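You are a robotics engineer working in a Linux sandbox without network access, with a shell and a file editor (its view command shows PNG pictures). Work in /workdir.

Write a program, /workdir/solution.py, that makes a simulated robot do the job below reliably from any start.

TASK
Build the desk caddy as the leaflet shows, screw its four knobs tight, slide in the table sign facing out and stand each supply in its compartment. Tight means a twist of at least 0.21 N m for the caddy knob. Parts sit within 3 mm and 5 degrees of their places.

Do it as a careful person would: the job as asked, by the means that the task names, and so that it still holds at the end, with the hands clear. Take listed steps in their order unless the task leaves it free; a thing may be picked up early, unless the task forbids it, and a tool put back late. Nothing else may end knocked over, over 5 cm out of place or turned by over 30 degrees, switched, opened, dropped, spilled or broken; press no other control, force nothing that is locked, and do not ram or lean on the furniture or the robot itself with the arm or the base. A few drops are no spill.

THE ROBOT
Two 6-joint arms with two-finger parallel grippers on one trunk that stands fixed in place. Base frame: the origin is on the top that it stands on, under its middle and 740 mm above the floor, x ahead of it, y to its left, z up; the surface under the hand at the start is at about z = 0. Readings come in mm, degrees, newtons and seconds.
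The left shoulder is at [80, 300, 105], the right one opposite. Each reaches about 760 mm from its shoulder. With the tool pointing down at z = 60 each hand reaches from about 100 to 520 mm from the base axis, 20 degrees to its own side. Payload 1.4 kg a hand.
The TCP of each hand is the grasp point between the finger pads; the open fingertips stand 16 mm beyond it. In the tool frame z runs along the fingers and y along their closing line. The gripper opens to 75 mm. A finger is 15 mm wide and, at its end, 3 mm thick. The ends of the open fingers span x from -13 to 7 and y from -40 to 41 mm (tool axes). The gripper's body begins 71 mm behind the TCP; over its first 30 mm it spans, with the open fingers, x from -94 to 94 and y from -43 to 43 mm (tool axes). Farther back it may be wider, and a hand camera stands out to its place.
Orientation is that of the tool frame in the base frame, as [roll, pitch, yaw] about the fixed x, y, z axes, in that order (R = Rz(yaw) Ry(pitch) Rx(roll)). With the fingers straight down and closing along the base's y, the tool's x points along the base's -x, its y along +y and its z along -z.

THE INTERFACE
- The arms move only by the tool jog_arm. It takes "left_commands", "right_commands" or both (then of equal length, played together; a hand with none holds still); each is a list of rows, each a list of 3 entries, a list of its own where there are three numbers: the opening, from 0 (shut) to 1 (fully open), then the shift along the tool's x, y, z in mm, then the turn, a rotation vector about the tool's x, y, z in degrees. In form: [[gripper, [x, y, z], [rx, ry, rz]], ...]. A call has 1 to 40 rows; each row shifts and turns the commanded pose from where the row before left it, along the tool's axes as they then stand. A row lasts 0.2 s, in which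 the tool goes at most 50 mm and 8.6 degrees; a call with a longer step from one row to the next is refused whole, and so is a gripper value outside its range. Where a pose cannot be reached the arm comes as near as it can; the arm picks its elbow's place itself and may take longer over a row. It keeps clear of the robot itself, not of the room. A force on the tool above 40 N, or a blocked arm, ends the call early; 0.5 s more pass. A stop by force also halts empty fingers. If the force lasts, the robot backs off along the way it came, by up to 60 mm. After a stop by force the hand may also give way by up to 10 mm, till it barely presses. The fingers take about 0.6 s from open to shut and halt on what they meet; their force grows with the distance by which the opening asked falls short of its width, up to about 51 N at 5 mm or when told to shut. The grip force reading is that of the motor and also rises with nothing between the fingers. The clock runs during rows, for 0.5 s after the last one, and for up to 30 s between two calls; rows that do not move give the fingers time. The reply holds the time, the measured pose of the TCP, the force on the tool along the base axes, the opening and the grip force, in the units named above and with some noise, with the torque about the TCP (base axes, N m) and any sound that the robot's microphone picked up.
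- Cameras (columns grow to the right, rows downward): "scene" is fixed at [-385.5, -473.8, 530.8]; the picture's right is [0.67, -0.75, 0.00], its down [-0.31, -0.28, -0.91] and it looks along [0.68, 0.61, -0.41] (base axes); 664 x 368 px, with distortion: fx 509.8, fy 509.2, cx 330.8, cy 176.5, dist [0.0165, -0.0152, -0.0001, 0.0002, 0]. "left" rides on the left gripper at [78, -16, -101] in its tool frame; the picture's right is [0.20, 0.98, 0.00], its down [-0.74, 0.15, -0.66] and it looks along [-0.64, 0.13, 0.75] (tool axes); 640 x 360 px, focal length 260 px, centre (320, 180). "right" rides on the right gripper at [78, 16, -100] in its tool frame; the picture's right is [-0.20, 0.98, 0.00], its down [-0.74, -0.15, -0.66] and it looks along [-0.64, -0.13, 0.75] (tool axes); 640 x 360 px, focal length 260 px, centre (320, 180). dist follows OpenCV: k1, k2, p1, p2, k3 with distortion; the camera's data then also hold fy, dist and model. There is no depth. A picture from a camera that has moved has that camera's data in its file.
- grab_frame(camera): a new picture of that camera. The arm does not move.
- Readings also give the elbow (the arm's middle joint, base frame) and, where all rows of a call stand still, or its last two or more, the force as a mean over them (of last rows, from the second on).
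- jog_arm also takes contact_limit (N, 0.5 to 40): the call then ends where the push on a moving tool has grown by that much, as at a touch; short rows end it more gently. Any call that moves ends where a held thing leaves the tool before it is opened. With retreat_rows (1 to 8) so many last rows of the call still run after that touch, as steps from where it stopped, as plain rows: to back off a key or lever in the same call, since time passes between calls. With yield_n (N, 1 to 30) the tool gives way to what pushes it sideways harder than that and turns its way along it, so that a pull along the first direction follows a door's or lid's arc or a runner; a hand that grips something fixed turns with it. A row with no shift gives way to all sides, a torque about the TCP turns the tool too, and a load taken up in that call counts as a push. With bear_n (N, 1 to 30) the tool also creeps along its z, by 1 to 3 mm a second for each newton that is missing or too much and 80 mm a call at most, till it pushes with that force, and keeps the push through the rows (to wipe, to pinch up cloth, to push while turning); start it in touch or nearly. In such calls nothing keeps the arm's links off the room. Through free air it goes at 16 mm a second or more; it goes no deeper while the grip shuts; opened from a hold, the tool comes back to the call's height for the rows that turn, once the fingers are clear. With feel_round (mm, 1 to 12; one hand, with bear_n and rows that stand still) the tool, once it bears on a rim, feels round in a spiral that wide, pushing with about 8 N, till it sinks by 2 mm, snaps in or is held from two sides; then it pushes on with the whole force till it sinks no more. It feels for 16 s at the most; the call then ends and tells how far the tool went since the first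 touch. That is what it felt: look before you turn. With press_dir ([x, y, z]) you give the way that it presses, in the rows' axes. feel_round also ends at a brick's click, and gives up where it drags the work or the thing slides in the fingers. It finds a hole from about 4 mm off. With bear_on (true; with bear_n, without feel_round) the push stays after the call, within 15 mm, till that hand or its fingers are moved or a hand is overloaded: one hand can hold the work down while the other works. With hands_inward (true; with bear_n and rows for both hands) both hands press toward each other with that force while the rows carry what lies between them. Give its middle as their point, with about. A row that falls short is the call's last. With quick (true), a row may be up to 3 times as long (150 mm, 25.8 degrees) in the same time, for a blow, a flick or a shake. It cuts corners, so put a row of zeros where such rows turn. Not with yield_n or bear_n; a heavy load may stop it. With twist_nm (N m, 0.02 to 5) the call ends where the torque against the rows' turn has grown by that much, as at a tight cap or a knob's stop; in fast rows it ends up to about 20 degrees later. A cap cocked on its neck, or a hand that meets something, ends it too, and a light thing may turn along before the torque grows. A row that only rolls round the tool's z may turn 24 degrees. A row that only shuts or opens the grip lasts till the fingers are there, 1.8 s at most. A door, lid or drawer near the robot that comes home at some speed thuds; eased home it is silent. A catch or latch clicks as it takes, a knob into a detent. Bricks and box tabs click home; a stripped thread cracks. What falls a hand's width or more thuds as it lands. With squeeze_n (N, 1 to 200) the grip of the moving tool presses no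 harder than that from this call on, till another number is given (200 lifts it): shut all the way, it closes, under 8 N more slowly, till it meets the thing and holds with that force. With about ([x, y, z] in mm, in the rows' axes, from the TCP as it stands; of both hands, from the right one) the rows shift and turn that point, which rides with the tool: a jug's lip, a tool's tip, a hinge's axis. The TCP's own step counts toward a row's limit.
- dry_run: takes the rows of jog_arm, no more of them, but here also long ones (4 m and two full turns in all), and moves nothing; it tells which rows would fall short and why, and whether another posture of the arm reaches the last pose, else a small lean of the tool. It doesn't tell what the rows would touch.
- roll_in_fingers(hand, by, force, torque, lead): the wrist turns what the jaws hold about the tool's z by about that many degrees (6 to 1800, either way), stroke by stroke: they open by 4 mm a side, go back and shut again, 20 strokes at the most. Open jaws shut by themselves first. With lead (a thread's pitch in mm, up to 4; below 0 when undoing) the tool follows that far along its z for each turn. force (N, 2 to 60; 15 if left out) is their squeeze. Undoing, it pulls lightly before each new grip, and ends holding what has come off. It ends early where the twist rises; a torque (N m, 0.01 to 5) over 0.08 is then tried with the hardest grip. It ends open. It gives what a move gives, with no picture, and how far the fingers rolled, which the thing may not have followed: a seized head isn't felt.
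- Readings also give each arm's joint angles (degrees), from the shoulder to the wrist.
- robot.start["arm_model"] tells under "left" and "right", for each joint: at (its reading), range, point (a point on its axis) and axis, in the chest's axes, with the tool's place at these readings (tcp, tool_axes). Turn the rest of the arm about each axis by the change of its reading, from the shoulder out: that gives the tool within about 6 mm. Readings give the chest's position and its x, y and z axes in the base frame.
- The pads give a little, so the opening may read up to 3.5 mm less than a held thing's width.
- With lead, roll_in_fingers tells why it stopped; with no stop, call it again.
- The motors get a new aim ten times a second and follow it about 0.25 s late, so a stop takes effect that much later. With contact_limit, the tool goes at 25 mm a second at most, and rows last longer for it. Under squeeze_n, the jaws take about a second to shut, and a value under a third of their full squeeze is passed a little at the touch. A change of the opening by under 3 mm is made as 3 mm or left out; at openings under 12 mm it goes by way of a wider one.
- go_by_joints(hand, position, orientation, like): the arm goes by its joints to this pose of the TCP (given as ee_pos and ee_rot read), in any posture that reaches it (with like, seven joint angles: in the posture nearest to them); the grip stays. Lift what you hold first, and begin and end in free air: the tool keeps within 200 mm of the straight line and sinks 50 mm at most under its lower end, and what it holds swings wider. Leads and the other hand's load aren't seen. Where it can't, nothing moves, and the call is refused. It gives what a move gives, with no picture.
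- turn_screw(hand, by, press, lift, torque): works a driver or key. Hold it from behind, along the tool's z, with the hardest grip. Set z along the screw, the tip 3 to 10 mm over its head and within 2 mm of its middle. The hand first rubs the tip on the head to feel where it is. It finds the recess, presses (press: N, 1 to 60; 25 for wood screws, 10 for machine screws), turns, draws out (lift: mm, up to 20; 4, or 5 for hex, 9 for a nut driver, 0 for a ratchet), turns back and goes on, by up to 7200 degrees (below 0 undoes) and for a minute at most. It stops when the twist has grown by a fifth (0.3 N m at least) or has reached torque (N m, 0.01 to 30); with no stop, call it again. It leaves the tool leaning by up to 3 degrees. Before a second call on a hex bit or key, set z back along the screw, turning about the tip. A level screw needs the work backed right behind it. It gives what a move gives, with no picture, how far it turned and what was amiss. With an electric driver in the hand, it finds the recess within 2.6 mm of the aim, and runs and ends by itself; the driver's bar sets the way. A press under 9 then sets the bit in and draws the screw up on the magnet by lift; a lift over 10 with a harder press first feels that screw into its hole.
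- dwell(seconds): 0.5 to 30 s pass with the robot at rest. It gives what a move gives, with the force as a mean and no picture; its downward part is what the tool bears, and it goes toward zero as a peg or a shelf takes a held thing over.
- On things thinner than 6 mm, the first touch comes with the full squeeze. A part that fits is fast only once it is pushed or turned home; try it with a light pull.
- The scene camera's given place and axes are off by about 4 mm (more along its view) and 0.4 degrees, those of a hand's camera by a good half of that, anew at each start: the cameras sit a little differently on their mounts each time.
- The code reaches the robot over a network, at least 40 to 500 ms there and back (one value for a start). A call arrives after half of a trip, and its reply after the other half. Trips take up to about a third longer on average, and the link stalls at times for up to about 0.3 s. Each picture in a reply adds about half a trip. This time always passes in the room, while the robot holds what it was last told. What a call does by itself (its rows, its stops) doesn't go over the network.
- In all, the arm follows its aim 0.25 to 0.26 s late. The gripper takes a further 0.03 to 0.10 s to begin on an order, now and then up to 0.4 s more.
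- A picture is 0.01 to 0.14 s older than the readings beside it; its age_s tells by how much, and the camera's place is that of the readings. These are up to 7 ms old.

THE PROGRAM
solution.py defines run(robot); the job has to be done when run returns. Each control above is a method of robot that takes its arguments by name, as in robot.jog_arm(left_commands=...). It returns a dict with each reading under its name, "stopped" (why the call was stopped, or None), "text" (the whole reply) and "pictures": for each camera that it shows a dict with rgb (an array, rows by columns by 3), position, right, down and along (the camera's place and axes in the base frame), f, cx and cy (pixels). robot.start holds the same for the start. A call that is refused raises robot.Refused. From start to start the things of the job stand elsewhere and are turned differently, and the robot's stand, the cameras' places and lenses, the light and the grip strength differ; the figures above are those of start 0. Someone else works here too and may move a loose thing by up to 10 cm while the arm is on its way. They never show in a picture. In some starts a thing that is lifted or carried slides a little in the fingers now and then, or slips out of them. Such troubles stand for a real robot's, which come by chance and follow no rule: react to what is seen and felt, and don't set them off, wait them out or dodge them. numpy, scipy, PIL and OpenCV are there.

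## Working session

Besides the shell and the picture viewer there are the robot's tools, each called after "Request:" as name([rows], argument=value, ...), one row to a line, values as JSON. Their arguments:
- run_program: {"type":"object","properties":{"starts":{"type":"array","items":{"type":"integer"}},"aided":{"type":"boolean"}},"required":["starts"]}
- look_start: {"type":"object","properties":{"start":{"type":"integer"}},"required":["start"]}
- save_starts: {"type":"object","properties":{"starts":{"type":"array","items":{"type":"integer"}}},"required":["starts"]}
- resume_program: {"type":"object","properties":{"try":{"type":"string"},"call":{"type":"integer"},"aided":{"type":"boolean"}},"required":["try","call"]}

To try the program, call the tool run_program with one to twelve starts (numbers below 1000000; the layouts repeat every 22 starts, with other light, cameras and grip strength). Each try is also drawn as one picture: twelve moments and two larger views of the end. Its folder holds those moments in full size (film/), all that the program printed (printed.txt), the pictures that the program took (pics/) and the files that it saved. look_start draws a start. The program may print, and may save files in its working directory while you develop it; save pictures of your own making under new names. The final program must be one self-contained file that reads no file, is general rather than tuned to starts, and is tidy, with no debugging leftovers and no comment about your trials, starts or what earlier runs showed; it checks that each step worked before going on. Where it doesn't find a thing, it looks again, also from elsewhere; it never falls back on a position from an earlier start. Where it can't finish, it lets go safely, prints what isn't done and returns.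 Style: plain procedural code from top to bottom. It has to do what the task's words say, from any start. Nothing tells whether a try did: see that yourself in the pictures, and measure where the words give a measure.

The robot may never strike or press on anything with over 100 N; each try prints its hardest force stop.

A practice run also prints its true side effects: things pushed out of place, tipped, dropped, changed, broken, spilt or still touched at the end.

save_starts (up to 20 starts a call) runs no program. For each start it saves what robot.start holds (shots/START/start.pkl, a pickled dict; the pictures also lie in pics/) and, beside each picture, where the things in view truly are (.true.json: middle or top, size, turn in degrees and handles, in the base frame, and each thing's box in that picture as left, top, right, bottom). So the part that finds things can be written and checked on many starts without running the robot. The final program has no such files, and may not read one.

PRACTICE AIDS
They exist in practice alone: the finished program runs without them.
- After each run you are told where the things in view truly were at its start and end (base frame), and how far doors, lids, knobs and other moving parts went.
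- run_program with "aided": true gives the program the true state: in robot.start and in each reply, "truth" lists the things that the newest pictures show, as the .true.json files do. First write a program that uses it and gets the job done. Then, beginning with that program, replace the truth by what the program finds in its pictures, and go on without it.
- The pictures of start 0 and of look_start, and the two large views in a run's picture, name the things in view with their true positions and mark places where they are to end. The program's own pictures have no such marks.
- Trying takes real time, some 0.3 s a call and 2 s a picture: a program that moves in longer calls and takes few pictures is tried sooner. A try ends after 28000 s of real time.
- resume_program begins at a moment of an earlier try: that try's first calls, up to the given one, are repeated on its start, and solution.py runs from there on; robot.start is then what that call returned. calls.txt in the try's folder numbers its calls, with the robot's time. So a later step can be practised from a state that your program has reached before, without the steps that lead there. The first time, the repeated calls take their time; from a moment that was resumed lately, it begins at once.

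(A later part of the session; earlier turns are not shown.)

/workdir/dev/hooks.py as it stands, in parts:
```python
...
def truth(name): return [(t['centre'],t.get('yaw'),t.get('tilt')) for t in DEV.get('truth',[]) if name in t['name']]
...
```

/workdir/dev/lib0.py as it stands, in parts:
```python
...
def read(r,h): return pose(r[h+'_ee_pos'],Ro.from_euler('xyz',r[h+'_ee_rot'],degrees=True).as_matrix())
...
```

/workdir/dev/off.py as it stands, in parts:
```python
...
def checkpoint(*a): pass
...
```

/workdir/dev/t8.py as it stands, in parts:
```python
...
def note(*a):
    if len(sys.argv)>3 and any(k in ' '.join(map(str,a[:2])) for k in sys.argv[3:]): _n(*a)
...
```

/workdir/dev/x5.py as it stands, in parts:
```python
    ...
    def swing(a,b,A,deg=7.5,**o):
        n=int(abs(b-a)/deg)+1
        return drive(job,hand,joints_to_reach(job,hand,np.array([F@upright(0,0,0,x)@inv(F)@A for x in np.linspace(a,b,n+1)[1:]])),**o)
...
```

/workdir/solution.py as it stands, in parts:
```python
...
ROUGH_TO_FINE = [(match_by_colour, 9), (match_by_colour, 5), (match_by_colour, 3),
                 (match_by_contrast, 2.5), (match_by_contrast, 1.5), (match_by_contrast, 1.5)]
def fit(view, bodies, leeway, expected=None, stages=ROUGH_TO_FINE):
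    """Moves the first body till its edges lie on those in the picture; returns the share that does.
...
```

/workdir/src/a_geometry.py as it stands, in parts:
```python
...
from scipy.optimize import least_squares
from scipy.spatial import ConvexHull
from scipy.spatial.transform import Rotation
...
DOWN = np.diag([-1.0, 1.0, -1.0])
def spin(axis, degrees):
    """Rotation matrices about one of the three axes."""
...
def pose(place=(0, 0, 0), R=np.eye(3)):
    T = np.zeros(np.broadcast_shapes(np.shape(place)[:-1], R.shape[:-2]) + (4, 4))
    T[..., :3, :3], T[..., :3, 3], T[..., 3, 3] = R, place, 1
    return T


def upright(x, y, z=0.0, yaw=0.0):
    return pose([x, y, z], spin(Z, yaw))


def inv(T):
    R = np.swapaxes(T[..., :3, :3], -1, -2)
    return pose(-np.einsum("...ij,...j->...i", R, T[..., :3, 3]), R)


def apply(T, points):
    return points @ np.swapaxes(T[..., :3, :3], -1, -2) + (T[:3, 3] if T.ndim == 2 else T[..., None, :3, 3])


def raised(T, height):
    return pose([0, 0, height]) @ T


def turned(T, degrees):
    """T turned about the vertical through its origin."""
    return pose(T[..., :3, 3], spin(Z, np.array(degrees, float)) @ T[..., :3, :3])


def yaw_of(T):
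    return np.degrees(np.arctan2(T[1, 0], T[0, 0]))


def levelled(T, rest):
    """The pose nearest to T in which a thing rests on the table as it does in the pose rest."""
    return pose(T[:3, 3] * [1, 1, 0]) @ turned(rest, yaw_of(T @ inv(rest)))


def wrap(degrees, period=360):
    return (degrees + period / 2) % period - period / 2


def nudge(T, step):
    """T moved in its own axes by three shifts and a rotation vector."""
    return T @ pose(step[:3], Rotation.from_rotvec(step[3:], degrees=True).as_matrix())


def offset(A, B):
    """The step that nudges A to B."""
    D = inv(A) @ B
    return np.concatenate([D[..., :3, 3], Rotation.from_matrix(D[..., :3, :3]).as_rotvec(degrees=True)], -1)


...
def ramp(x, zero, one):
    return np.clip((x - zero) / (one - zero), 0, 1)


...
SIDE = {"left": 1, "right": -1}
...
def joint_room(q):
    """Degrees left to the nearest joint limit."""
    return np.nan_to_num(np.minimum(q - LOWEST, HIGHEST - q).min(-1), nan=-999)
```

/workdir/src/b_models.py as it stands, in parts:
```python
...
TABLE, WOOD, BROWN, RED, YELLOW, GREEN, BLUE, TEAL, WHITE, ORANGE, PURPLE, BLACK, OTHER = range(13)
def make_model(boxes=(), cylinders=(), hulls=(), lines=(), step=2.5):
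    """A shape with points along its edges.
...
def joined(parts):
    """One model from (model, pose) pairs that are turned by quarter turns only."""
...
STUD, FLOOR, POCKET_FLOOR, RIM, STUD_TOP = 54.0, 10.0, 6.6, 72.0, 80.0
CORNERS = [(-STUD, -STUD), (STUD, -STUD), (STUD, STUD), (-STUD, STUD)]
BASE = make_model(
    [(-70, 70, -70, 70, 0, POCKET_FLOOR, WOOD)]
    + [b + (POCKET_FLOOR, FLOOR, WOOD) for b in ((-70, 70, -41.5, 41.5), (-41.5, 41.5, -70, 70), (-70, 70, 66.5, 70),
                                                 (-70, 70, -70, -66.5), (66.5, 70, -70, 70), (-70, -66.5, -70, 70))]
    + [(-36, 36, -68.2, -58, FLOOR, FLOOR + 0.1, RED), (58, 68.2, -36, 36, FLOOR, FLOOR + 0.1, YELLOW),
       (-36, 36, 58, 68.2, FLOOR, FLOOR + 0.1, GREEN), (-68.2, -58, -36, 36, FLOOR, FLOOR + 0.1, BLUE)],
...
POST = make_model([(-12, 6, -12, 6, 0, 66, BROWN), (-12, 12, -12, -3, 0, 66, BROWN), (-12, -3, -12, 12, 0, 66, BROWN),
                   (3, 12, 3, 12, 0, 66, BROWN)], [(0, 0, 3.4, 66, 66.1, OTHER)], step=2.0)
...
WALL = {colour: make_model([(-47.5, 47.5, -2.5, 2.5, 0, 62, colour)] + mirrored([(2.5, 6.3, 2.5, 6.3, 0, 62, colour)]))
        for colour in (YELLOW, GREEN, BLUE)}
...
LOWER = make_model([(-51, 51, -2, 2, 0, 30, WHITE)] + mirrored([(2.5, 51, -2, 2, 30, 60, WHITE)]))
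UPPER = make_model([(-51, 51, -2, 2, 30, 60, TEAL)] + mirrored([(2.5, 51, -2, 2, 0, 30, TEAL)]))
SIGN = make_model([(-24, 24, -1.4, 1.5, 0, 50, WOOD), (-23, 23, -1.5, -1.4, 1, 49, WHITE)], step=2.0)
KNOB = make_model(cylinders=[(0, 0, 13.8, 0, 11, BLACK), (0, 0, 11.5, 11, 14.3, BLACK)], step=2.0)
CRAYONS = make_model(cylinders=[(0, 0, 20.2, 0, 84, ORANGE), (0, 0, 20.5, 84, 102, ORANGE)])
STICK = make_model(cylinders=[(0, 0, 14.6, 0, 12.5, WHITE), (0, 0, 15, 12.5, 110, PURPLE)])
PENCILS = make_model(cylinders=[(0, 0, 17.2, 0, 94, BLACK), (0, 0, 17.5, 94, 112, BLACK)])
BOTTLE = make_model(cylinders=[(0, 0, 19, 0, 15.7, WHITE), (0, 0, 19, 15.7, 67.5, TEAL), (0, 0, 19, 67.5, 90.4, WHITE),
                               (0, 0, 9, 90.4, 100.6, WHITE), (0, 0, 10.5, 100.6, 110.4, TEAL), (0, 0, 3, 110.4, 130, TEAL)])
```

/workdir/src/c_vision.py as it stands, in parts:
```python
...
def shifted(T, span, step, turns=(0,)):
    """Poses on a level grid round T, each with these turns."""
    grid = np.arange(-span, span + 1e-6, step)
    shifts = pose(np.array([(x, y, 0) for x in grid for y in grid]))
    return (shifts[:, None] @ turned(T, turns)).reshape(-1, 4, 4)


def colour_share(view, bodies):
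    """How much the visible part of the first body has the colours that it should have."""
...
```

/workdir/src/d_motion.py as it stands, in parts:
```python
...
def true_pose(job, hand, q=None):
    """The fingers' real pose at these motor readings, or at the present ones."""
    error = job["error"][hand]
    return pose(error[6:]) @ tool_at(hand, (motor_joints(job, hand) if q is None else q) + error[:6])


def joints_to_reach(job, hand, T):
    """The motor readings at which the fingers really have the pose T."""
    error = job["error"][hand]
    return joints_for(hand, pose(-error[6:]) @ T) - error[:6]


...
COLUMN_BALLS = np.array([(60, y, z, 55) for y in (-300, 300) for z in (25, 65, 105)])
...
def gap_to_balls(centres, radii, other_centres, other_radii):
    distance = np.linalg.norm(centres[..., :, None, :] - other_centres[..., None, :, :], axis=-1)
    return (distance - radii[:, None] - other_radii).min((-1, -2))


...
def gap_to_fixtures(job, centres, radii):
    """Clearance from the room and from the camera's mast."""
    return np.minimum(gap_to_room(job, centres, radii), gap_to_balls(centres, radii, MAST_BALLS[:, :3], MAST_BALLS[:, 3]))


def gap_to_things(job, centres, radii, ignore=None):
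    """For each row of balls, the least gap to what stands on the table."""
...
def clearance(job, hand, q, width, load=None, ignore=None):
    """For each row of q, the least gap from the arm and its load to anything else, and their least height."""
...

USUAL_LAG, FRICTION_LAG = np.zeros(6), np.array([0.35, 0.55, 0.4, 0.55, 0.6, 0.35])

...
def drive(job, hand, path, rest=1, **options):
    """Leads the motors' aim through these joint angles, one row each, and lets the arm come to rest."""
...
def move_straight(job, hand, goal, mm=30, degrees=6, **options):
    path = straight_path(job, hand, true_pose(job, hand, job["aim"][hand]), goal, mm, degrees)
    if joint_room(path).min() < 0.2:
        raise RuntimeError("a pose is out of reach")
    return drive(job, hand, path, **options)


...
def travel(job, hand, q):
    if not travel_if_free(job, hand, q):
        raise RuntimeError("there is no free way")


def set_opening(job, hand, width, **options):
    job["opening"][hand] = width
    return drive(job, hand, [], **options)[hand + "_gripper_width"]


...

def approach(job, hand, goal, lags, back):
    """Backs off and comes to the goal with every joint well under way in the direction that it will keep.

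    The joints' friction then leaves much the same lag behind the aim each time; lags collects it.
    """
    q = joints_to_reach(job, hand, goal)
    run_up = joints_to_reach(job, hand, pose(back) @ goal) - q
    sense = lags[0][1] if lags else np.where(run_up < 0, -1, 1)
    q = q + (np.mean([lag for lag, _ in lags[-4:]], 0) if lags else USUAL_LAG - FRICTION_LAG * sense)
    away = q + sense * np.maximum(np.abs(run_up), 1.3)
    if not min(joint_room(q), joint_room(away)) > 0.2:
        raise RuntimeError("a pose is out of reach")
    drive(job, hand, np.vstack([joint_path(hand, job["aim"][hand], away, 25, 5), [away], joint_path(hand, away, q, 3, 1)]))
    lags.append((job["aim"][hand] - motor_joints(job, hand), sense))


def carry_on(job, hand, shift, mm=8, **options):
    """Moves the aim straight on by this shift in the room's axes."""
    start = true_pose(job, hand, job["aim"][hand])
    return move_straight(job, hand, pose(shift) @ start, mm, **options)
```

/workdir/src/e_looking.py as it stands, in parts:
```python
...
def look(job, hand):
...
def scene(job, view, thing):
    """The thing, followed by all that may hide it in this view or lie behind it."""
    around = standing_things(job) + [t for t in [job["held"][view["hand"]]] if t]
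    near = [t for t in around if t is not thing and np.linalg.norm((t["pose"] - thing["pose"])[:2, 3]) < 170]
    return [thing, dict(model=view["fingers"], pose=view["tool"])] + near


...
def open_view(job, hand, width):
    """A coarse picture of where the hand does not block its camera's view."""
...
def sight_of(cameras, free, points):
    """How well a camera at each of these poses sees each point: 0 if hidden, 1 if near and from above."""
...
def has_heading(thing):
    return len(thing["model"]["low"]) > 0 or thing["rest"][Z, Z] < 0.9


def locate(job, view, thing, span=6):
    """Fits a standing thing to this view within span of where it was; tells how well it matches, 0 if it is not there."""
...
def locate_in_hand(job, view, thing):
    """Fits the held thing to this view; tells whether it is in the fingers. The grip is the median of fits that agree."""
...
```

```bash
cd /workdir && cat > src/bb_kinds.py <<'EOF'
# ---------------------------------------------------------------- the parts and supplies

def grasp_at(point, yaw=0, tilt=0, back=0):
    """The tool's pose in a thing's frame, with the middle of the pads at this point or back from it."""
    return pose(point, spin(Z, yaw) @ spin(Y, -tilt) @ DOWN) @ pose([2, 0, -back])


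def grasps_round(height, step):
    return [grasp_at([0, 0, height], yaw, tilt, 7 * (tilt > 40)) for yaw in range(0, 360, step) for tilt in (-15, 0, 15, 30, 45, 60, 70)]


def grasps_across(height, xs=(0,), y=0, centred=False):
    """Grasps by the faces of a plate; a centred one has the fingers' broad part in the middle, not their pads."""
    return [upright(x, y, 0, yaw) @ grasp_at([(0.35 * tilt - 9) * centred, 0, height], 0, tilt)
            for x in xs for yaw in (0, 180) for tilt in (-15, 0, 10, 20, 30)]


def kind(name, model, marks, grasps, thickness, seats, entry, count=1, look_alike=1,
         rack=False, handles=(), squeeze=200, steepest=35, swing=(), release=0):
    """What is known about one kind of thing.

    marks are points inside it, and look_alike counts the turns at which it looks much the same.
    seats are its places in the caddy; it begins to go in at entry above them and is let go at release.
    There the hand may tilt by steepest and must be able to turn by swing.
    handles are grasps by which it can move the caddy once it is built in.
    """
    return dict(name=name, model=model, marks=np.array(marks, float), colours=set(model["colours"]) - {OTHER},
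                grasps=np.array(grasps), thickness=thickness, seats=np.array(seats), entry=entry, count=count,
                signs=np.zeros(look_alike), rack=rack, rests=[pose([0, 0, RACK_FLOOR * rack])], handles=np.array(handles),
                squeeze=squeeze, steepest=steepest, swing=swing, release=release)


def rack_of(plate):
    """The part of a rack in which this plate stands."""
    reach = plate["model"]["bounds"][1][X] + 8
    return dict(model=make_model([(-reach, reach, -14, 14, -RACK_FLOOR, 13, BROWN)], step=20), pose=plate["pose"])


def plate_marks(middle=44):
    return [(0, 0, middle)] + [(x, 0, z) for x in (-40, -15, 15, 40) for z in (36, 52)]


def wall_kind(name, colour, turn, grasps):
    return kind(name + " wall", WALL[colour], plate_marks(), grasps, 8.8, [upright(0, 0, 0, turn) @ upright(0, -STUD, FLOOR)],
                62.6, look_alike=2, rack=True, handles=grasps_across(56, (-24, 24), centred=True) if colour != RED else ())


def supply_kind(name, model, height, x, y):
    return kind(name, model, [(0, 0, z) for z in (55, 25, 40, 80, 95)], grasps_round(height, 15),
                2 * model["cylinders"][:, 2].max(), [upright(x, y, FLOOR, turn) for turn in range(0, 360, 15)], 62, squeeze=15)


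RACK_FLOOR = 5.0
RACK_MARKS = [(x, y, 4) for x in (-22, 0, 22) for y in (-8, 8)]
POSTS = [kind("post", POST, [(0, 0, z) for z in (45, 30, 56)] + [(x, y, 50) for x in (-8, 8) for y in (-8, 8)],
              grasps_round(56, 90), 24, [upright(x, y, POCKET_FLOOR, 90 * k) for k, (x, y) in enumerate(CORNERS)], 73.5,
              count=4, look_alike=4, handles=grasps_round(56, 90))]
WALLS = [wall_kind("red", RED, 0, grasps_across(50, y=2.3, centred=True))] + [
    wall_kind(name, colour, turn, grasps_across(46, y=2.3)) for name, colour, turn in
    (("yellow", YELLOW, 90), ("green", GREEN, 180), ("blue", BLUE, 270))]
LOWERS = [kind("lower divider", LOWER, plate_marks(24), grasps_across(44), 4,
               [upright(0, 0, FLOOR, turn) for turn in (0, 180)], 62, rack=True)]
UPPERS = [kind("upper divider", UPPER, plate_marks(), grasps_across(48, (-25, 25), centred=True), 4,
               [upright(0, 0, FLOOR, turn) for turn in (90, 270)], 62, rack=True)]
KNOBS = [kind("knob", KNOB, [(0, 0, 8)] + [(x, y, 7) for x in (-6, 6) for y in (-6, 6)],
              [grasp_at([0, 0, 8], yaw, tilt, 11.5) @ pose([-2, 0, 0]) for yaw in range(0, 360, 15) for tilt in (0, 20, 40)], 27.6,
              [upright(x, y, RIM + 0.6, turn) for x, y in CORNERS for turn in range(0, 360, 15)], 7.4,
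              count=4, steepest=5, swing=(-50, -100))]
SIGNS = [kind("table sign", SIGN, [(x, 0, z) for x in (0, -17, 17) for z in (42, 28)],
              [grasp_at([0, 0, 41], yaw, tilt, 17) @ pose([-4, 0, 0]) for yaw in (0, 180) for tilt in (-15, 0, 15, 30)], 3,
              [upright(0, -58.6, 21)], 51, look_alike=2, rack=True, release=13)]
SUPPLIES = [supply_kind("glue bottle", BOTTLE, 82, 25, 25),
            supply_kind("crayon tube", CRAYONS, 88, -25, -25),
            supply_kind("glue stick", STICK, 95, 25, -25),
            supply_kind("pencil tube", PENCILS, 98, -25, 25)]
STEPS = [POSTS, WALLS, LOWERS, UPPERS, KNOBS, SIGNS] + [[supply] for supply in SUPPLIES]
KINDS = SUPPLIES + WALLS + UPPERS + LOWERS + SIGNS + POSTS + KNOBS


EOF
cat > src/h_planning.py <<'EOF'
# ---------------------------------------------------------------- choosing hand, grasp and seat

EASY, WAY_IN, WAY_OUT = 2.5, 20, 12
CADDY_OUTLINE = np.array([(x, y, 8) for x in range(-70, 71, 20) for y in range(-70, 71, 20) if 70 in (abs(x), abs(y))], float)


def supposing(job, thing, T):
    """The job as it would be with the thing at this pose, and that thing."""
    moved = dict(thing, pose=T)
    things = [moved if t is thing else t for t in job["things"]]
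    return dict(job, things=things, caddy=things[0]), moved


def tilt_of(tools):
    return np.degrees(np.arccos(np.clip(-tools[..., Z, Z], -1, 1)))


def strain(job, hand, tools, width, ignore=None):
    """For each row of tool poses, how near it comes to the joints' limits and to things; infinite if too near."""
    q = joints_to_reach(job, hand, tools)
    room, gap = joint_room(q).min(1), np.zeros(len(q))
    within = room > 5
    if within.any():
        gaps, heights = clearance(job, hand, q[within].reshape(-1, 6), width, ignore=ignore)
        gap[within] = np.minimum(gaps, 4 * heights).reshape(within.sum(), -1).min(1)
    chance = job["random"].uniform(0, min(job["troubles"], 4) / 2, len(q))
    return np.where(gap > 0, ramp(room, 16, 5) + ramp(gap, 7, 0) + tilt_of(tools[:, 0]) / 50 + chance, np.inf)


def strain_to_take(job, hand, thing, grasps):
    at = thing["pose"] @ grasps
    before = at @ pose([0, 0, -70])
    eyes = (before @ job["mount"][hand])[:, None, :3, 3]
    sight_lines = eyes + np.linspace(0.3, 1, 20)[:, None] * (apply(thing["pose"], thing["marks"][0]) - eyes)
    hidden = ramp(gap_to_things(dict(job, racks=[]), sight_lines, np.zeros(20), thing), 12, 0)
    return strain(job, hand, np.stack([at, before, raised(at, 40)], 1), thing["thickness"] + WAY_IN) + hidden


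def strain_to_seat(job, hand, thing, seats, grasps):
    """The strain for each seat with each grasp; the camera should see much of the caddy from over the seat."""
    tools, which = np.unique((seats[:, None] @ grasps).reshape(-1, 4, 4).round(5), axis=0, return_inverse=True)
    at, caddy = job["caddy"]["pose"] @ raised(tools, thing["release"]), job["caddy"]["pose"]
    over = raised(at, thing["entry"] + 20 - thing["release"])
    cost = strain(job, hand, np.stack([at, over] + [turned(at, a) for a in thing["swing"]], 1), thing["thickness"] + WAY_OUT)
    seen = sight_of(over @ job["mount"][hand], open_view(job, hand, thing["thickness"]), apply(caddy, CADDY_OUTLINE)) > 0
    cost += ramp(seen.mean(1), 0.55, 0.15) + np.where(tilt_of(at) > thing["steepest"], np.inf, 0)
    return cost[which].reshape(len(seats), -1)


def free_seats(job, thing):
    taken = [t["seat"][:3, 3] for t in job["things"] if t["state"] == "built" and t["name"] == thing["name"]]
    return np.array([s for s in thing["seats"] if all(np.linalg.norm(s[:3, 3] - place) > 20 for place in taken)])


def ways_to_take(job, things):
    """For each hand that can take one of the things, or holds it: the hand, the thing, the grasps and their strain."""
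    ways = [(hand, held, inv(held["grip"])[None], np.zeros(1)) for hand, held in job["held"].items() if held]
    for hand in job["hands"] if not ways else []:
        for thing in things:
            cost = strain_to_take(job, hand, thing, thing["grasps"])
            if np.isfinite(cost).any():
                ways.append((hand, thing, thing["grasps"][np.isfinite(cost)], cost[np.isfinite(cost)]))
    return sorted(ways, key=lambda way: way[3].min())


def best_way(job, ways):
    """The least strain with which a thing can be built in, and the hand, thing, grasp and seat for it."""
    best = (np.inf,)
    for hand, thing, grasps, taking in ways:
        if taking.min() < best[0]:
            seats = free_seats(job, thing)
            cost = taking + strain_to_seat(job, hand, thing, seats, grasps)
            seat, grasp = np.unravel_index(cost.argmin(), cost.shape)
            if cost.min() < best[0]:
                best = (cost.min(), hand, thing, grasps[grasp], seats[seat])
    return best


def gap_on_table(job, points, ignore):
    """For each row of points near the table, the least gap to things, fixtures and whatever else lies about."""
    radii = np.zeros(points.shape[1])
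    clutter = job["clutter"].query(points[..., :2])[0].min(1)
    return np.minimum.reduce([gap_to_things(job, points, radii, ignore), gap_to_fixtures(job, points, radii), clutter,
                              gap_to_balls(points, radii, COLUMN_BALLS[:, :3], COLUMN_BALLS[:, 3] + 25)])


def slide_path(start, goal):
    """Poses by which the caddy slides and turns from start to goal, both included."""
    shift, turn = (goal - start)[:3, 3], wrap(yaw_of(goal) - yaw_of(start))
    shares = np.linspace(0, 1, int(max(np.linalg.norm(shift) / 8, abs(turn) / 4)) + 2)
    return pose(shares[:, None] * shift) @ turned(start, shares * turn)


def best_handle(job, goal):
    """The least strain with which the caddy can be slid to the goal, and the hand, part and grasp for it."""
    caddy, best = job["caddy"], (np.inf,)
    path = slide_path(caddy["pose"], goal)
    gaps = gap_on_table(job, apply(path, CADDY_OUTLINE), caddy)
    if gaps.min() < min(10, gaps[0] - 1):
        return best
    for hand in [hand for hand in job["hands"] if not job["held"][hand]]:
        for part in [t for t in job["things"] if t["state"] == "built" and len(t["handles"])]:
            grasps = part["seat"] @ part["handles"]
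            along = path[::3] @ grasps[:, None]
            along = np.concatenate([along, (goal @ grasps)[:, None], raised(goal @ grasps, 50)[:, None]], 1)
            at = caddy["pose"] @ grasps
            cost = strain(job, hand, np.stack([at, at @ pose([0, 0, -70])], 1), part["thickness"] + WAY_IN)
            cost += strain(job, hand, along, part["thickness"] + WAY_IN, caddy)
            if cost.min() < best[0]:
                best = (cost.min(), hand, part, grasps[cost.argmin()])
    return best


def best_slide(job, ways, limit):
    """The best new pose for the caddy if, with the trouble of getting there, it makes the strain less than the limit."""
    caddy, best = job["caddy"], None
    goals = shifted(caddy["pose"], 70, 35, range(-150, 151, 15))
    steps = offset(caddy["pose"], goals)
    trouble = 1 + np.linalg.norm(steps[:, :2], axis=1) / 50 + np.abs(steps[:, 5]) / 120
    for n in np.argsort(trouble):
        if trouble[n] + ways[0][3].min() > limit:
            break
        handle = best_handle(job, goals[n])
        if np.isfinite(handle[0]):
            cost = trouble[n] + handle[0] / 3 + best_way(supposing(job, caddy, goals[n])[0], ways[:2])[0]
            if cost < limit:
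                limit, best = cost - 0.3, handle[1:] + (goals[n],)
    return limit, best


def free_spots(job, thing, count):
    """Upright poses for the thing on bare parts of the table, drawn by chance."""
    places = job["random"].uniform([40, -750, 0], [400, 750, 0], (40 * count, 3))
    places = places[gap_on_table(job, places[:, None] + [0, 0, 15], thing) > 55][:count]
    return pose(places, spin(Z, job["random"].uniform(0, 360, len(places))))


def best_relay(job, ways, limit):
    """The best spot to stand a thing on and take it anew, if that makes the strain less than the limit."""
    best = None
    for hand, thing, grasps, taking in [way for way in ways if not way[1]["rack"]][:2]:
        spots = free_spots(job, thing, 300)
        for spot in spots[np.argsort(np.linalg.norm((spots - job["caddy"]["pose"])[:, :2, 3], axis=1))[:150]]:
            there, moved = supposing(dict(job, held=dict.fromkeys(SIDE)), thing, spot)
            bringing = 2 + taking + strain_to_take(there, hand, moved, grasps)
            if bringing.min() + 0.5 < limit:
                cost = bringing.min() + best_way(there, ways_to_take(there, [moved]))[0]
                if cost < limit:
                    limit, best = cost - 0.3, (hand, thing, grasps[bringing.argmin()], spot)
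    return limit, best


def choose(job, things):
    """What to do next toward building in one of these things: a function and its arguments."""
    ways = ways_to_take(job, things)
    if not ways:
        raise RuntimeError("no hand can take the " + things[0]["name"])
    limit, *way = best_way(job, ways)
    note("direct", things[0]["name"], limit)
    choice = (build, way) if way else None
    for action, planner in ((slide_caddy, best_slide), (relay, best_relay)) if limit > EASY else ():
        limit, plan = planner(job, ways, min(limit, 12))
        choice = (action, plan) if plan else choice
    if not choice:
        raise RuntimeError(f"no hand can bring the {things[0]['name']} to its seat")
    note("choice", choice[0].__name__, choice[1][0], choice[1][1]["name"], limit, tilt_of(choice[1][2]), choice[1][3][:2, 3], yaw_of(choice[1][3]))
    return choice


EOF
git mv 2>/dev/null; mv src/h_skills.py src_bak1/h_skills_old.py
sed -i 's/from scipy.spatial import ConvexHull/from scipy.spatial import ConvexHull, KDTree/' src/a_geometry.py
cat > src/i_skills.py <<'EOF'
# ---------------------------------------------------------------- taking and letting go

def see(job, view, thing, span=6):
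    """Fits a standing thing to this view, looking wider if need be; a thing that is not there is lost."""
    if not (locate(job, view, thing, span) or locate(job, view, thing, 48)):
        thing["state"] = "lost"
        raise RuntimeError(f"the {thing['name']} is not where it was")


def see_held(job, view):
    thing = job["held"][view["hand"]]
    if not locate_in_hand(job, view, thing):
        raise RuntimeError(f"the {thing['name']} does not sit in the fingers as it should")


def reach_round(job, hand, thing, grasp, width):
    """Brings the open fingers to this grasp, guided by the camera; gives up if the thing stands otherwise than planned."""
    planned, short, lags = thing["pose"], grasp @ pose([0, 0, -22]), []
    job["opening"][hand] = width
    travel(job, hand, joints_to_reach(job, hand, planned @ grasp @ pose([0, 0, -70])))
    for attempt in range(8):
        view = look(job, hand)
        see(job, view, thing, 6 if attempt else 28)
        if np.abs(offset(planned, thing["pose"])).max() > 10:
            move_straight(job, hand, planned @ grasp @ pose([0, 0, -70]))
            return False
        miss, way_in = offset(thing["pose"] @ short, view["tool"]), (thing["pose"] @ grasp)[:3, Z]
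        note("reach miss", miss)
        if (np.abs(miss) < np.array([1.8, 1.5, 4, 1.3, 1.3, 1.3]) * (1 + attempt / 8)).all():
            return not carry_on(job, hand, (22 - miss[Z]) * way_in)["stopped"]
        approach(job, hand, thing["pose"] @ short, lags, -12 * way_in)
    raise RuntimeError(f"the hand does not settle over the {thing['name']}")


def shut_on(job, hand, thickness, squeeze=200):
    """Shuts the fingers; tells whether they hold something of this thickness."""
    width = set_opening(job, hand, 0, rest=6, squeeze_n=squeeze)
    note("width", width, thickness)
    return max(1.2, thickness - 4) < width < thickness + 2.5


def take(job, hand, thing, grasp):
    """Picks up a standing thing, unless the hand has it already; tells whether it stood as planned."""
    if job["held"][hand]:
        return True
    if not reach_round(job, hand, thing, grasp, thing["thickness"] + WAY_IN):
        return False
    view = look(job, hand)
    locate(job, view, thing)
    note("at grasp", offset(thing["pose"] @ grasp, view["tool"]))
    if not shut_on(job, hand, thing["thickness"], thing["squeeze"]):
        set_opening(job, hand, thing["thickness"] + WAY_IN, rest=3)
        raise RuntimeError(f"the fingers missed the {thing['name']}")
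    grip = inv(nudge(grasp, offset(thing["pose"] @ grasp, view["tool"]) * [1, 0, 1, 0, 1, 0]))
    thing.update({"state": "held", "grip": grip, "first grip": grip, "fits": []})
    job["held"][hand] = thing
    carry_on(job, hand, [0, 0, 40])
    see_held(job, look(job, hand))
    return True


def note_sag(job, hand):
    """Notes how far the free hand hangs under its aim."""
    job["sag"] = (true_pose(job, hand, job["aim"][hand]) - true_pose(job, hand))[Z, 3]


def open_up(job, hand, thickness):
    """Takes the push off and opens the fingers a little."""
    carry_on(job, hand, [0, 0, (true_pose(job, hand) - true_pose(job, hand, job["aim"][hand]))[Z, 3] + job["sag"]])
    set_opening(job, hand, thickness + WAY_OUT, rest=3)


def let_go(job, hand):
    thing = job["held"][hand]
    open_up(job, hand, thing["thickness"])
    job["held"][hand], thing["state"] = None, "lost"
    carry_on(job, hand, [0, 0, 45], mm=12)


def set_down(job, hand, spot):
    """Stands the held thing on the table."""
    thing, lags = job["held"][hand], []
    travel(job, hand, joints_to_reach(job, hand, raised(spot, 40) @ inv(thing["grip"])))
    for _ in range(3):
        see_held(job, look(job, hand))
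        approach(job, hand, raised(spot, 12) @ inv(thing["grip"]), lags, [0, 0, 10])
    note_sag(job, hand)
    carry_on(job, hand, [0, 0, -5 - (true_pose(job, hand) @ thing["grip"])[Z, 3]], mm=4)
    let_go(job, hand)
    thing.update(state="loose", pose=spot, rest=thing["rests"][0])
    see(job, look(job, hand), thing, 12)


def relay(job, hand, thing, grasp, spot):
    if take(job, hand, thing, grasp):
        set_down(job, hand, spot)


def slide_caddy(job, hand, part, grasp, goal):
    """Slides and turns the caddy on the table by one of its parts."""
    caddy = job["caddy"]
    if not reach_round(job, hand, caddy, grasp, part["thickness"] + WAY_IN):
        return
    note_sag(job, hand)
    shut_on(job, hand, part["thickness"])
    path, aim = slide_path(caddy["pose"], goal), true_pose(job, hand, job["aim"][hand])
    drive(job, hand, joints_to_reach(job, hand, path @ inv(caddy["pose"]) @ aim))
    caddy["pose"] = levelled(true_pose(job, hand) @ inv(grasp), np.eye(4))
    open_up(job, hand, part["thickness"])
    carry_on(job, hand, [0, 0, 50], mm=12)
    see(job, look(job, hand), caddy, 16)


# ---------------------------------------------------------------- putting things into the caddy

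SEARCH = [(0, 0), (0, 0), (0, 0.8), (0, -0.8), (0.8, 0), (-0.8, 0), (0.8, 1.4), (-0.8, -1.4)]


def from_seat(job, hand, seat, q=None):
    """How far the held thing is from its seat in the caddy, along and about the seat's axes."""
    return offset(job["caddy"]["pose"] @ seat, true_pose(job, hand, q) @ job["held"][hand]["grip"])


def line_up(job, hand, place, lags):
    """Brings the held thing to this place over the caddy, guided by the camera."""
    thing, caddy = job["held"][hand], job["caddy"]
    for attempt in range(10):
        approach(job, hand, caddy["pose"] @ place @ inv(thing["grip"]), lags, [0, 0, 10])
        view = look(job, hand)
        see(job, view, caddy)
        see_held(job, view)
        miss = from_seat(job, hand, place)
        note("line up miss", miss)
        if (np.abs(miss) < np.array([0.9, 0.8, 2.5, 0.9, 0.9, 0.7 if has_heading(thing) else 9]) * (1 + attempt / 6)).all():
            return note_sag(job, hand)
    raise RuntimeError(f"the {thing['name']} does not settle over its seat")


def lower_to(job, hand, seat, height):
    """Leads the held thing toward this height over its seat; tells how high it has come to rest."""
    if carry_on(job, hand, [0, 0, height - from_seat(job, hand, seat, job["aim"][hand])[Z] + job["sag"]], mm=4)["stopped"]:
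        raise RuntimeError("the hand was stopped at the caddy")
    note("lower", height, from_seat(job, hand, seat), job["reading"][hand + "_wrist_force"])
    return from_seat(job, hand, seat)[Z]


def jiggle(job, hand, seat, size):
    """Shifts and turns the held thing a little each way, to free it from an edge."""
    frame, start = job["caddy"]["pose"] @ seat, true_pose(job, hand, job["aim"][hand])
    steps = size * np.array([(1, 0, 0), (0, 1, 1), (-1, 0, 0), (0, -1, -1), (1, 0, -1), (-1, 0, 1), (0, 0, 0)])
    drive(job, hand, joints_to_reach(job, hand, np.array([frame @ upright(x, y, 0, yaw) @ inv(frame) @ start for x, y, yaw in steps])))
    note("jiggle", from_seat(job, hand, seat))
    return from_seat(job, hand, seat)[Z]


def slide_down(job, hand, seat, start, end):
    """Leads the held thing down between two heights, freeing it where it catches; tells whether it got there."""
    for height in np.linspace(start, end, int((start - end) / 9) + 2)[1:]:
        reached, allowed = lower_to(job, hand, seat, height - 3 * (height == end)), height + (1.8 if height == end else 3.5)
        for size in (1.5, 2.5, 4):
            if reached > allowed:
                reached = jiggle(job, hand, seat, size)
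        if reached > allowed:
            return False
    return True


def enter_level(job, hand, seat, lags, _):
    entry = job["held"][hand]["entry"]
    line_up(job, hand, raised(seat, entry + 3), lags)
    return lower_to(job, hand, seat, entry - 7) < entry - 3.5


def enter_by_corner(job, hand, seat, lags, end):
    """Dips one corner of a plate into its groove, pushes it home there and brings the other corner down."""
    plate = job["held"][hand]
    half, mouth = plate["model"]["bounds"][1][X], raised(seat, plate["entry"])

    def place(x, y, z, slant, yaw):
        tilt = end * slant * np.degrees(np.arcsin(4 / half))
        return mouth @ pose([end * (half + x), y, z], spin(Z, yaw) @ spin(Y, tilt)) @ pose([-end * half, 0, 0])

    def lead(*keys):
        """Leads the plate through these places; tells the heights of its two corners over the mouth."""
        places = [place(*k) for a, b in zip(keys, keys[1:]) for k in np.linspace(a, b, int(np.abs(np.subtract(a, b)).max() / 1.5) + 3)[1:]]
        tools = job["caddy"]["pose"] @ np.array(places) @ inv(plate["grip"])
        drive(job, hand, joints_to_reach(job, hand, tools) + usual_lag(lags))
        corners = apply(inv(job["caddy"]["pose"] @ mouth) @ true_pose(job, hand) @ plate["grip"], np.outer([end, -end], [half, 0, 0]))
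        note("corners", corners[0, X] * end - half, corners[:, Y], corners[:, Z], job["reading"][hand + "_wrist_force"])
        return corners[:, Z]

    over, dipped, level = (-1.6, 0, 3, 1, 0), (-1.6, 0, -5.5, 1, 0), (1.5, 0, -7, 0, 0)
    line_up(job, hand, place(*over), lags)
    if lead(over, dipped)[0] > -3 and lead(dipped, (-1.6, 5, -5.5, 1, 0), (-1.6, -5, -5.5, 1, 0), dipped)[0] > -3:
        return False
    if lead(dipped, (2, 0, -7, 1, 0), level).max() > -3:
        lead(level, (1.5, 0, -7, 0, 3), (1.5, 0, -7, 0, -3), level)
    return lead(level, (0, 0, -9, 0, 0)).max() < -3.5


def insert(job, hand, seat):
    """Feels for the mouth of the seat and slides the held thing in."""
    thing, lags = job["held"][hand], []
    for attempt, (x, y) in enumerate(SEARCH):
        enter = enter_by_corner if thing["rack"] else enter_level
        if (enter(job, hand, seat @ upright(x, y), lags, (-1) ** attempt)
                and slide_down(job, hand, seat, thing["entry"] - 9, thing["release"])):
            return
        lower_to(job, hand, seat, thing["entry"] + 12)
    raise RuntimeError(f"the {thing['name']} does not go in")


def stroke_range(job, hand, knob_pose):
    """The turns, from the highest down, through which the hand can go round the knob."""
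    turns = np.arange(150, -200, -7.0)
    tools = turned(knob_pose @ inv(job["held"][hand]["grip"]), turns)
    free = np.isfinite(strain(job, hand, np.stack([tools, raised(tools, 10)], 1), KNOBS[0]["thickness"] + WAY_OUT))
    stretches = ndimage.label(free)[0]
    return turns[stretches == stretches[np.abs(turns + 50).argmin()]][-30:]


def screw_in(job, hand, seat):
    """Sets the knob on its stud and turns it, stroke by stroke, till it is tight."""
    knob, caddy = job["held"][hand], job["caddy"]
    line_up(job, hand, raised(seat, knob["entry"] + 4), [])
    lower_to(job, hand, seat, 2)
    turns, grasp = stroke_range(job, hand, caddy["pose"] @ seat), knob["grasps"][0]
    grasp = turned(grasp, yaw_of(inv(knob["grip"]) @ inv(grasp)))
    stroke, total = turns[turns < 0], 0
    while total < MOST_TURNS * 360:
        if turn_knob(job, hand, seat, grasp, stroke):
            return
        total += stroke[0] - stroke[-1]
        open_up(job, hand, knob["thickness"])
        job["held"][hand] = None
        drive(job, hand, joints_to_reach(job, hand, turned(caddy["pose"] @ raised(seat, 4) @ grasp, turns[::-2])), quick=True)
        lags = []
        for _ in range(4):
            see(job, look(job, hand), caddy, 12)
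            goal = turned(caddy["pose"] @ seat @ grasp, turns[0])
            note("regrip miss", total, offset(goal, true_pose(job, hand)))
            if (np.abs(offset(goal, true_pose(job, hand))[:3]) < [1.5, 1.5, 2]).all():
                break
            approach(job, hand, goal, lags, [0, 0, 6])
        note_sag(job, hand)
        job["held"][hand], stroke = knob, turns
        if not shut_on(job, hand, knob["thickness"]):
            raise RuntimeError("the knob is not on its stud")
    raise RuntimeError("the knob does not come tight")


MOST_TURNS, PRESS, TIGHT = 11, 20, 0.27


def turn_knob(job, hand, seat, grasp, stroke):
    """One clockwise stroke, pressing down so that the caddy stays put; tells whether the knob came tight."""
    def turn(angles, **options):
        reading = drive(job, hand, joints_to_reach(job, hand, pose(axis) @ pose(R=spin(Z, angles)) @ pose(-axis) @ aim), **options)
        note("turn", angles[-1], reading[hand + "_moment"], reading[hand + "_wrist_force"], reading[hand + "_gripper_width"], from_seat(job, hand, seat)[:3])
        return reading

    axis = apply(true_pose(job, hand, job["aim"][hand]), inv(grasp)[:3, 3])
    carry_on(job, hand, [0, 0, -PRESS], mm=7, rest=0)
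    aim, begun = true_pose(job, hand, job["aim"][hand]), true_pose(job, hand)
    angles = stroke[1:] - stroke[0]
    if not turn(angles, twist_nm=0.12)["stopped"]:
        return False
    note("truth", truth("knob"), truth("base"))
    angles = angles[angles < wrap(yaw_of(true_pose(job, hand) @ inv(begun)) + 150) - 150]
    for angle in angles[:8]:
        turn(np.array([angle + 3, angle]))
        before = job["caddy"]["pose"]
        see(job, look(job, hand), job["caddy"])
        note("truth", truth("knob"), truth("base"))
        if abs(yaw_of(job["caddy"]["pose"] @ inv(before))) > 2:
            return True
    return False


def is_seated(job, view, thing, seat):
    """Tells whether the view shows the thing down in this seat."""
    expected = job["caddy"]["pose"] @ seat
    bodies = [dict(thing, pose=expected)] + scene(job, view, dict(thing, pose=expected))[1:]
    share = fit(view, bodies, [1, 1, 4, 1, 1, 1], stages=ROUGH_TO_FINE[1:])
    miss = offset(expected, bodies[0]["pose"])
    note("seated", thing["name"], share, colour_share(view, bodies), miss)
    return share > 0.3 and colour_share(view, bodies) > 0.3 and np.abs(miss).max() < 3


def build(job, hand, thing, grasp, seat):
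    """Takes a thing, puts it into its seat and checks that it is there."""
    caddy = job["caddy"]
    if not take(job, hand, thing, grasp):
        return
    travel(job, hand, joints_to_reach(job, hand, caddy["pose"] @ raised(seat, thing["entry"] + 20) @ inv(thing["grip"])))
    planned = caddy["pose"]
    view = look(job, hand)
    see(job, view, caddy, 16)
    see_held(job, view)
    if np.abs(offset(planned, caddy["pose"])).max() > 15:
        return
    checkpoint(job, "over the seat " + thing["name"])
    (screw_in if thing["swing"] else insert)(job, hand, seat)
    let_go(job, hand)
    view = look(job, hand)
    see(job, view, caddy, 12)
    is_seated(job, view, thing, seat)
    thing.update(state="built", seat=seat)
    caddy["model"] = joined([(BASE, np.eye(4))] + [(t["model"], t["seat"]) for t in job["things"] if t["state"] == "built"])


EOF
python3 - <<'EOF'
def sub(f,a,b,n=1):
    s=open(f).read(); assert s.count(a)>=1,(f,a); open(f,'w').write(s.replace(a,b,n))
sub('/workdir/src/d_motion.py','''    q = q + (np.mean([lag for lag, _ in lags[-4:]], 0) if lags else USUAL_LAG - FRICTION_LAG * sense)
''','''    q = q + (usual_lag(lags) if lags else -FRICTION_LAG * sense)
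''')
sub('/workdir/src/d_motion.py','USUAL_LAG, FRICTION_LAG = np.zeros(6), np.array','FRICTION_LAG = np.array')
sub('/workdir/src/d_motion.py','def approach(','''def usual_lag(lags):
    return np.mean([lag for lag, _ in lags[-4:]], 0)


def approach(''')
EOF
```

```text
(no output)
```

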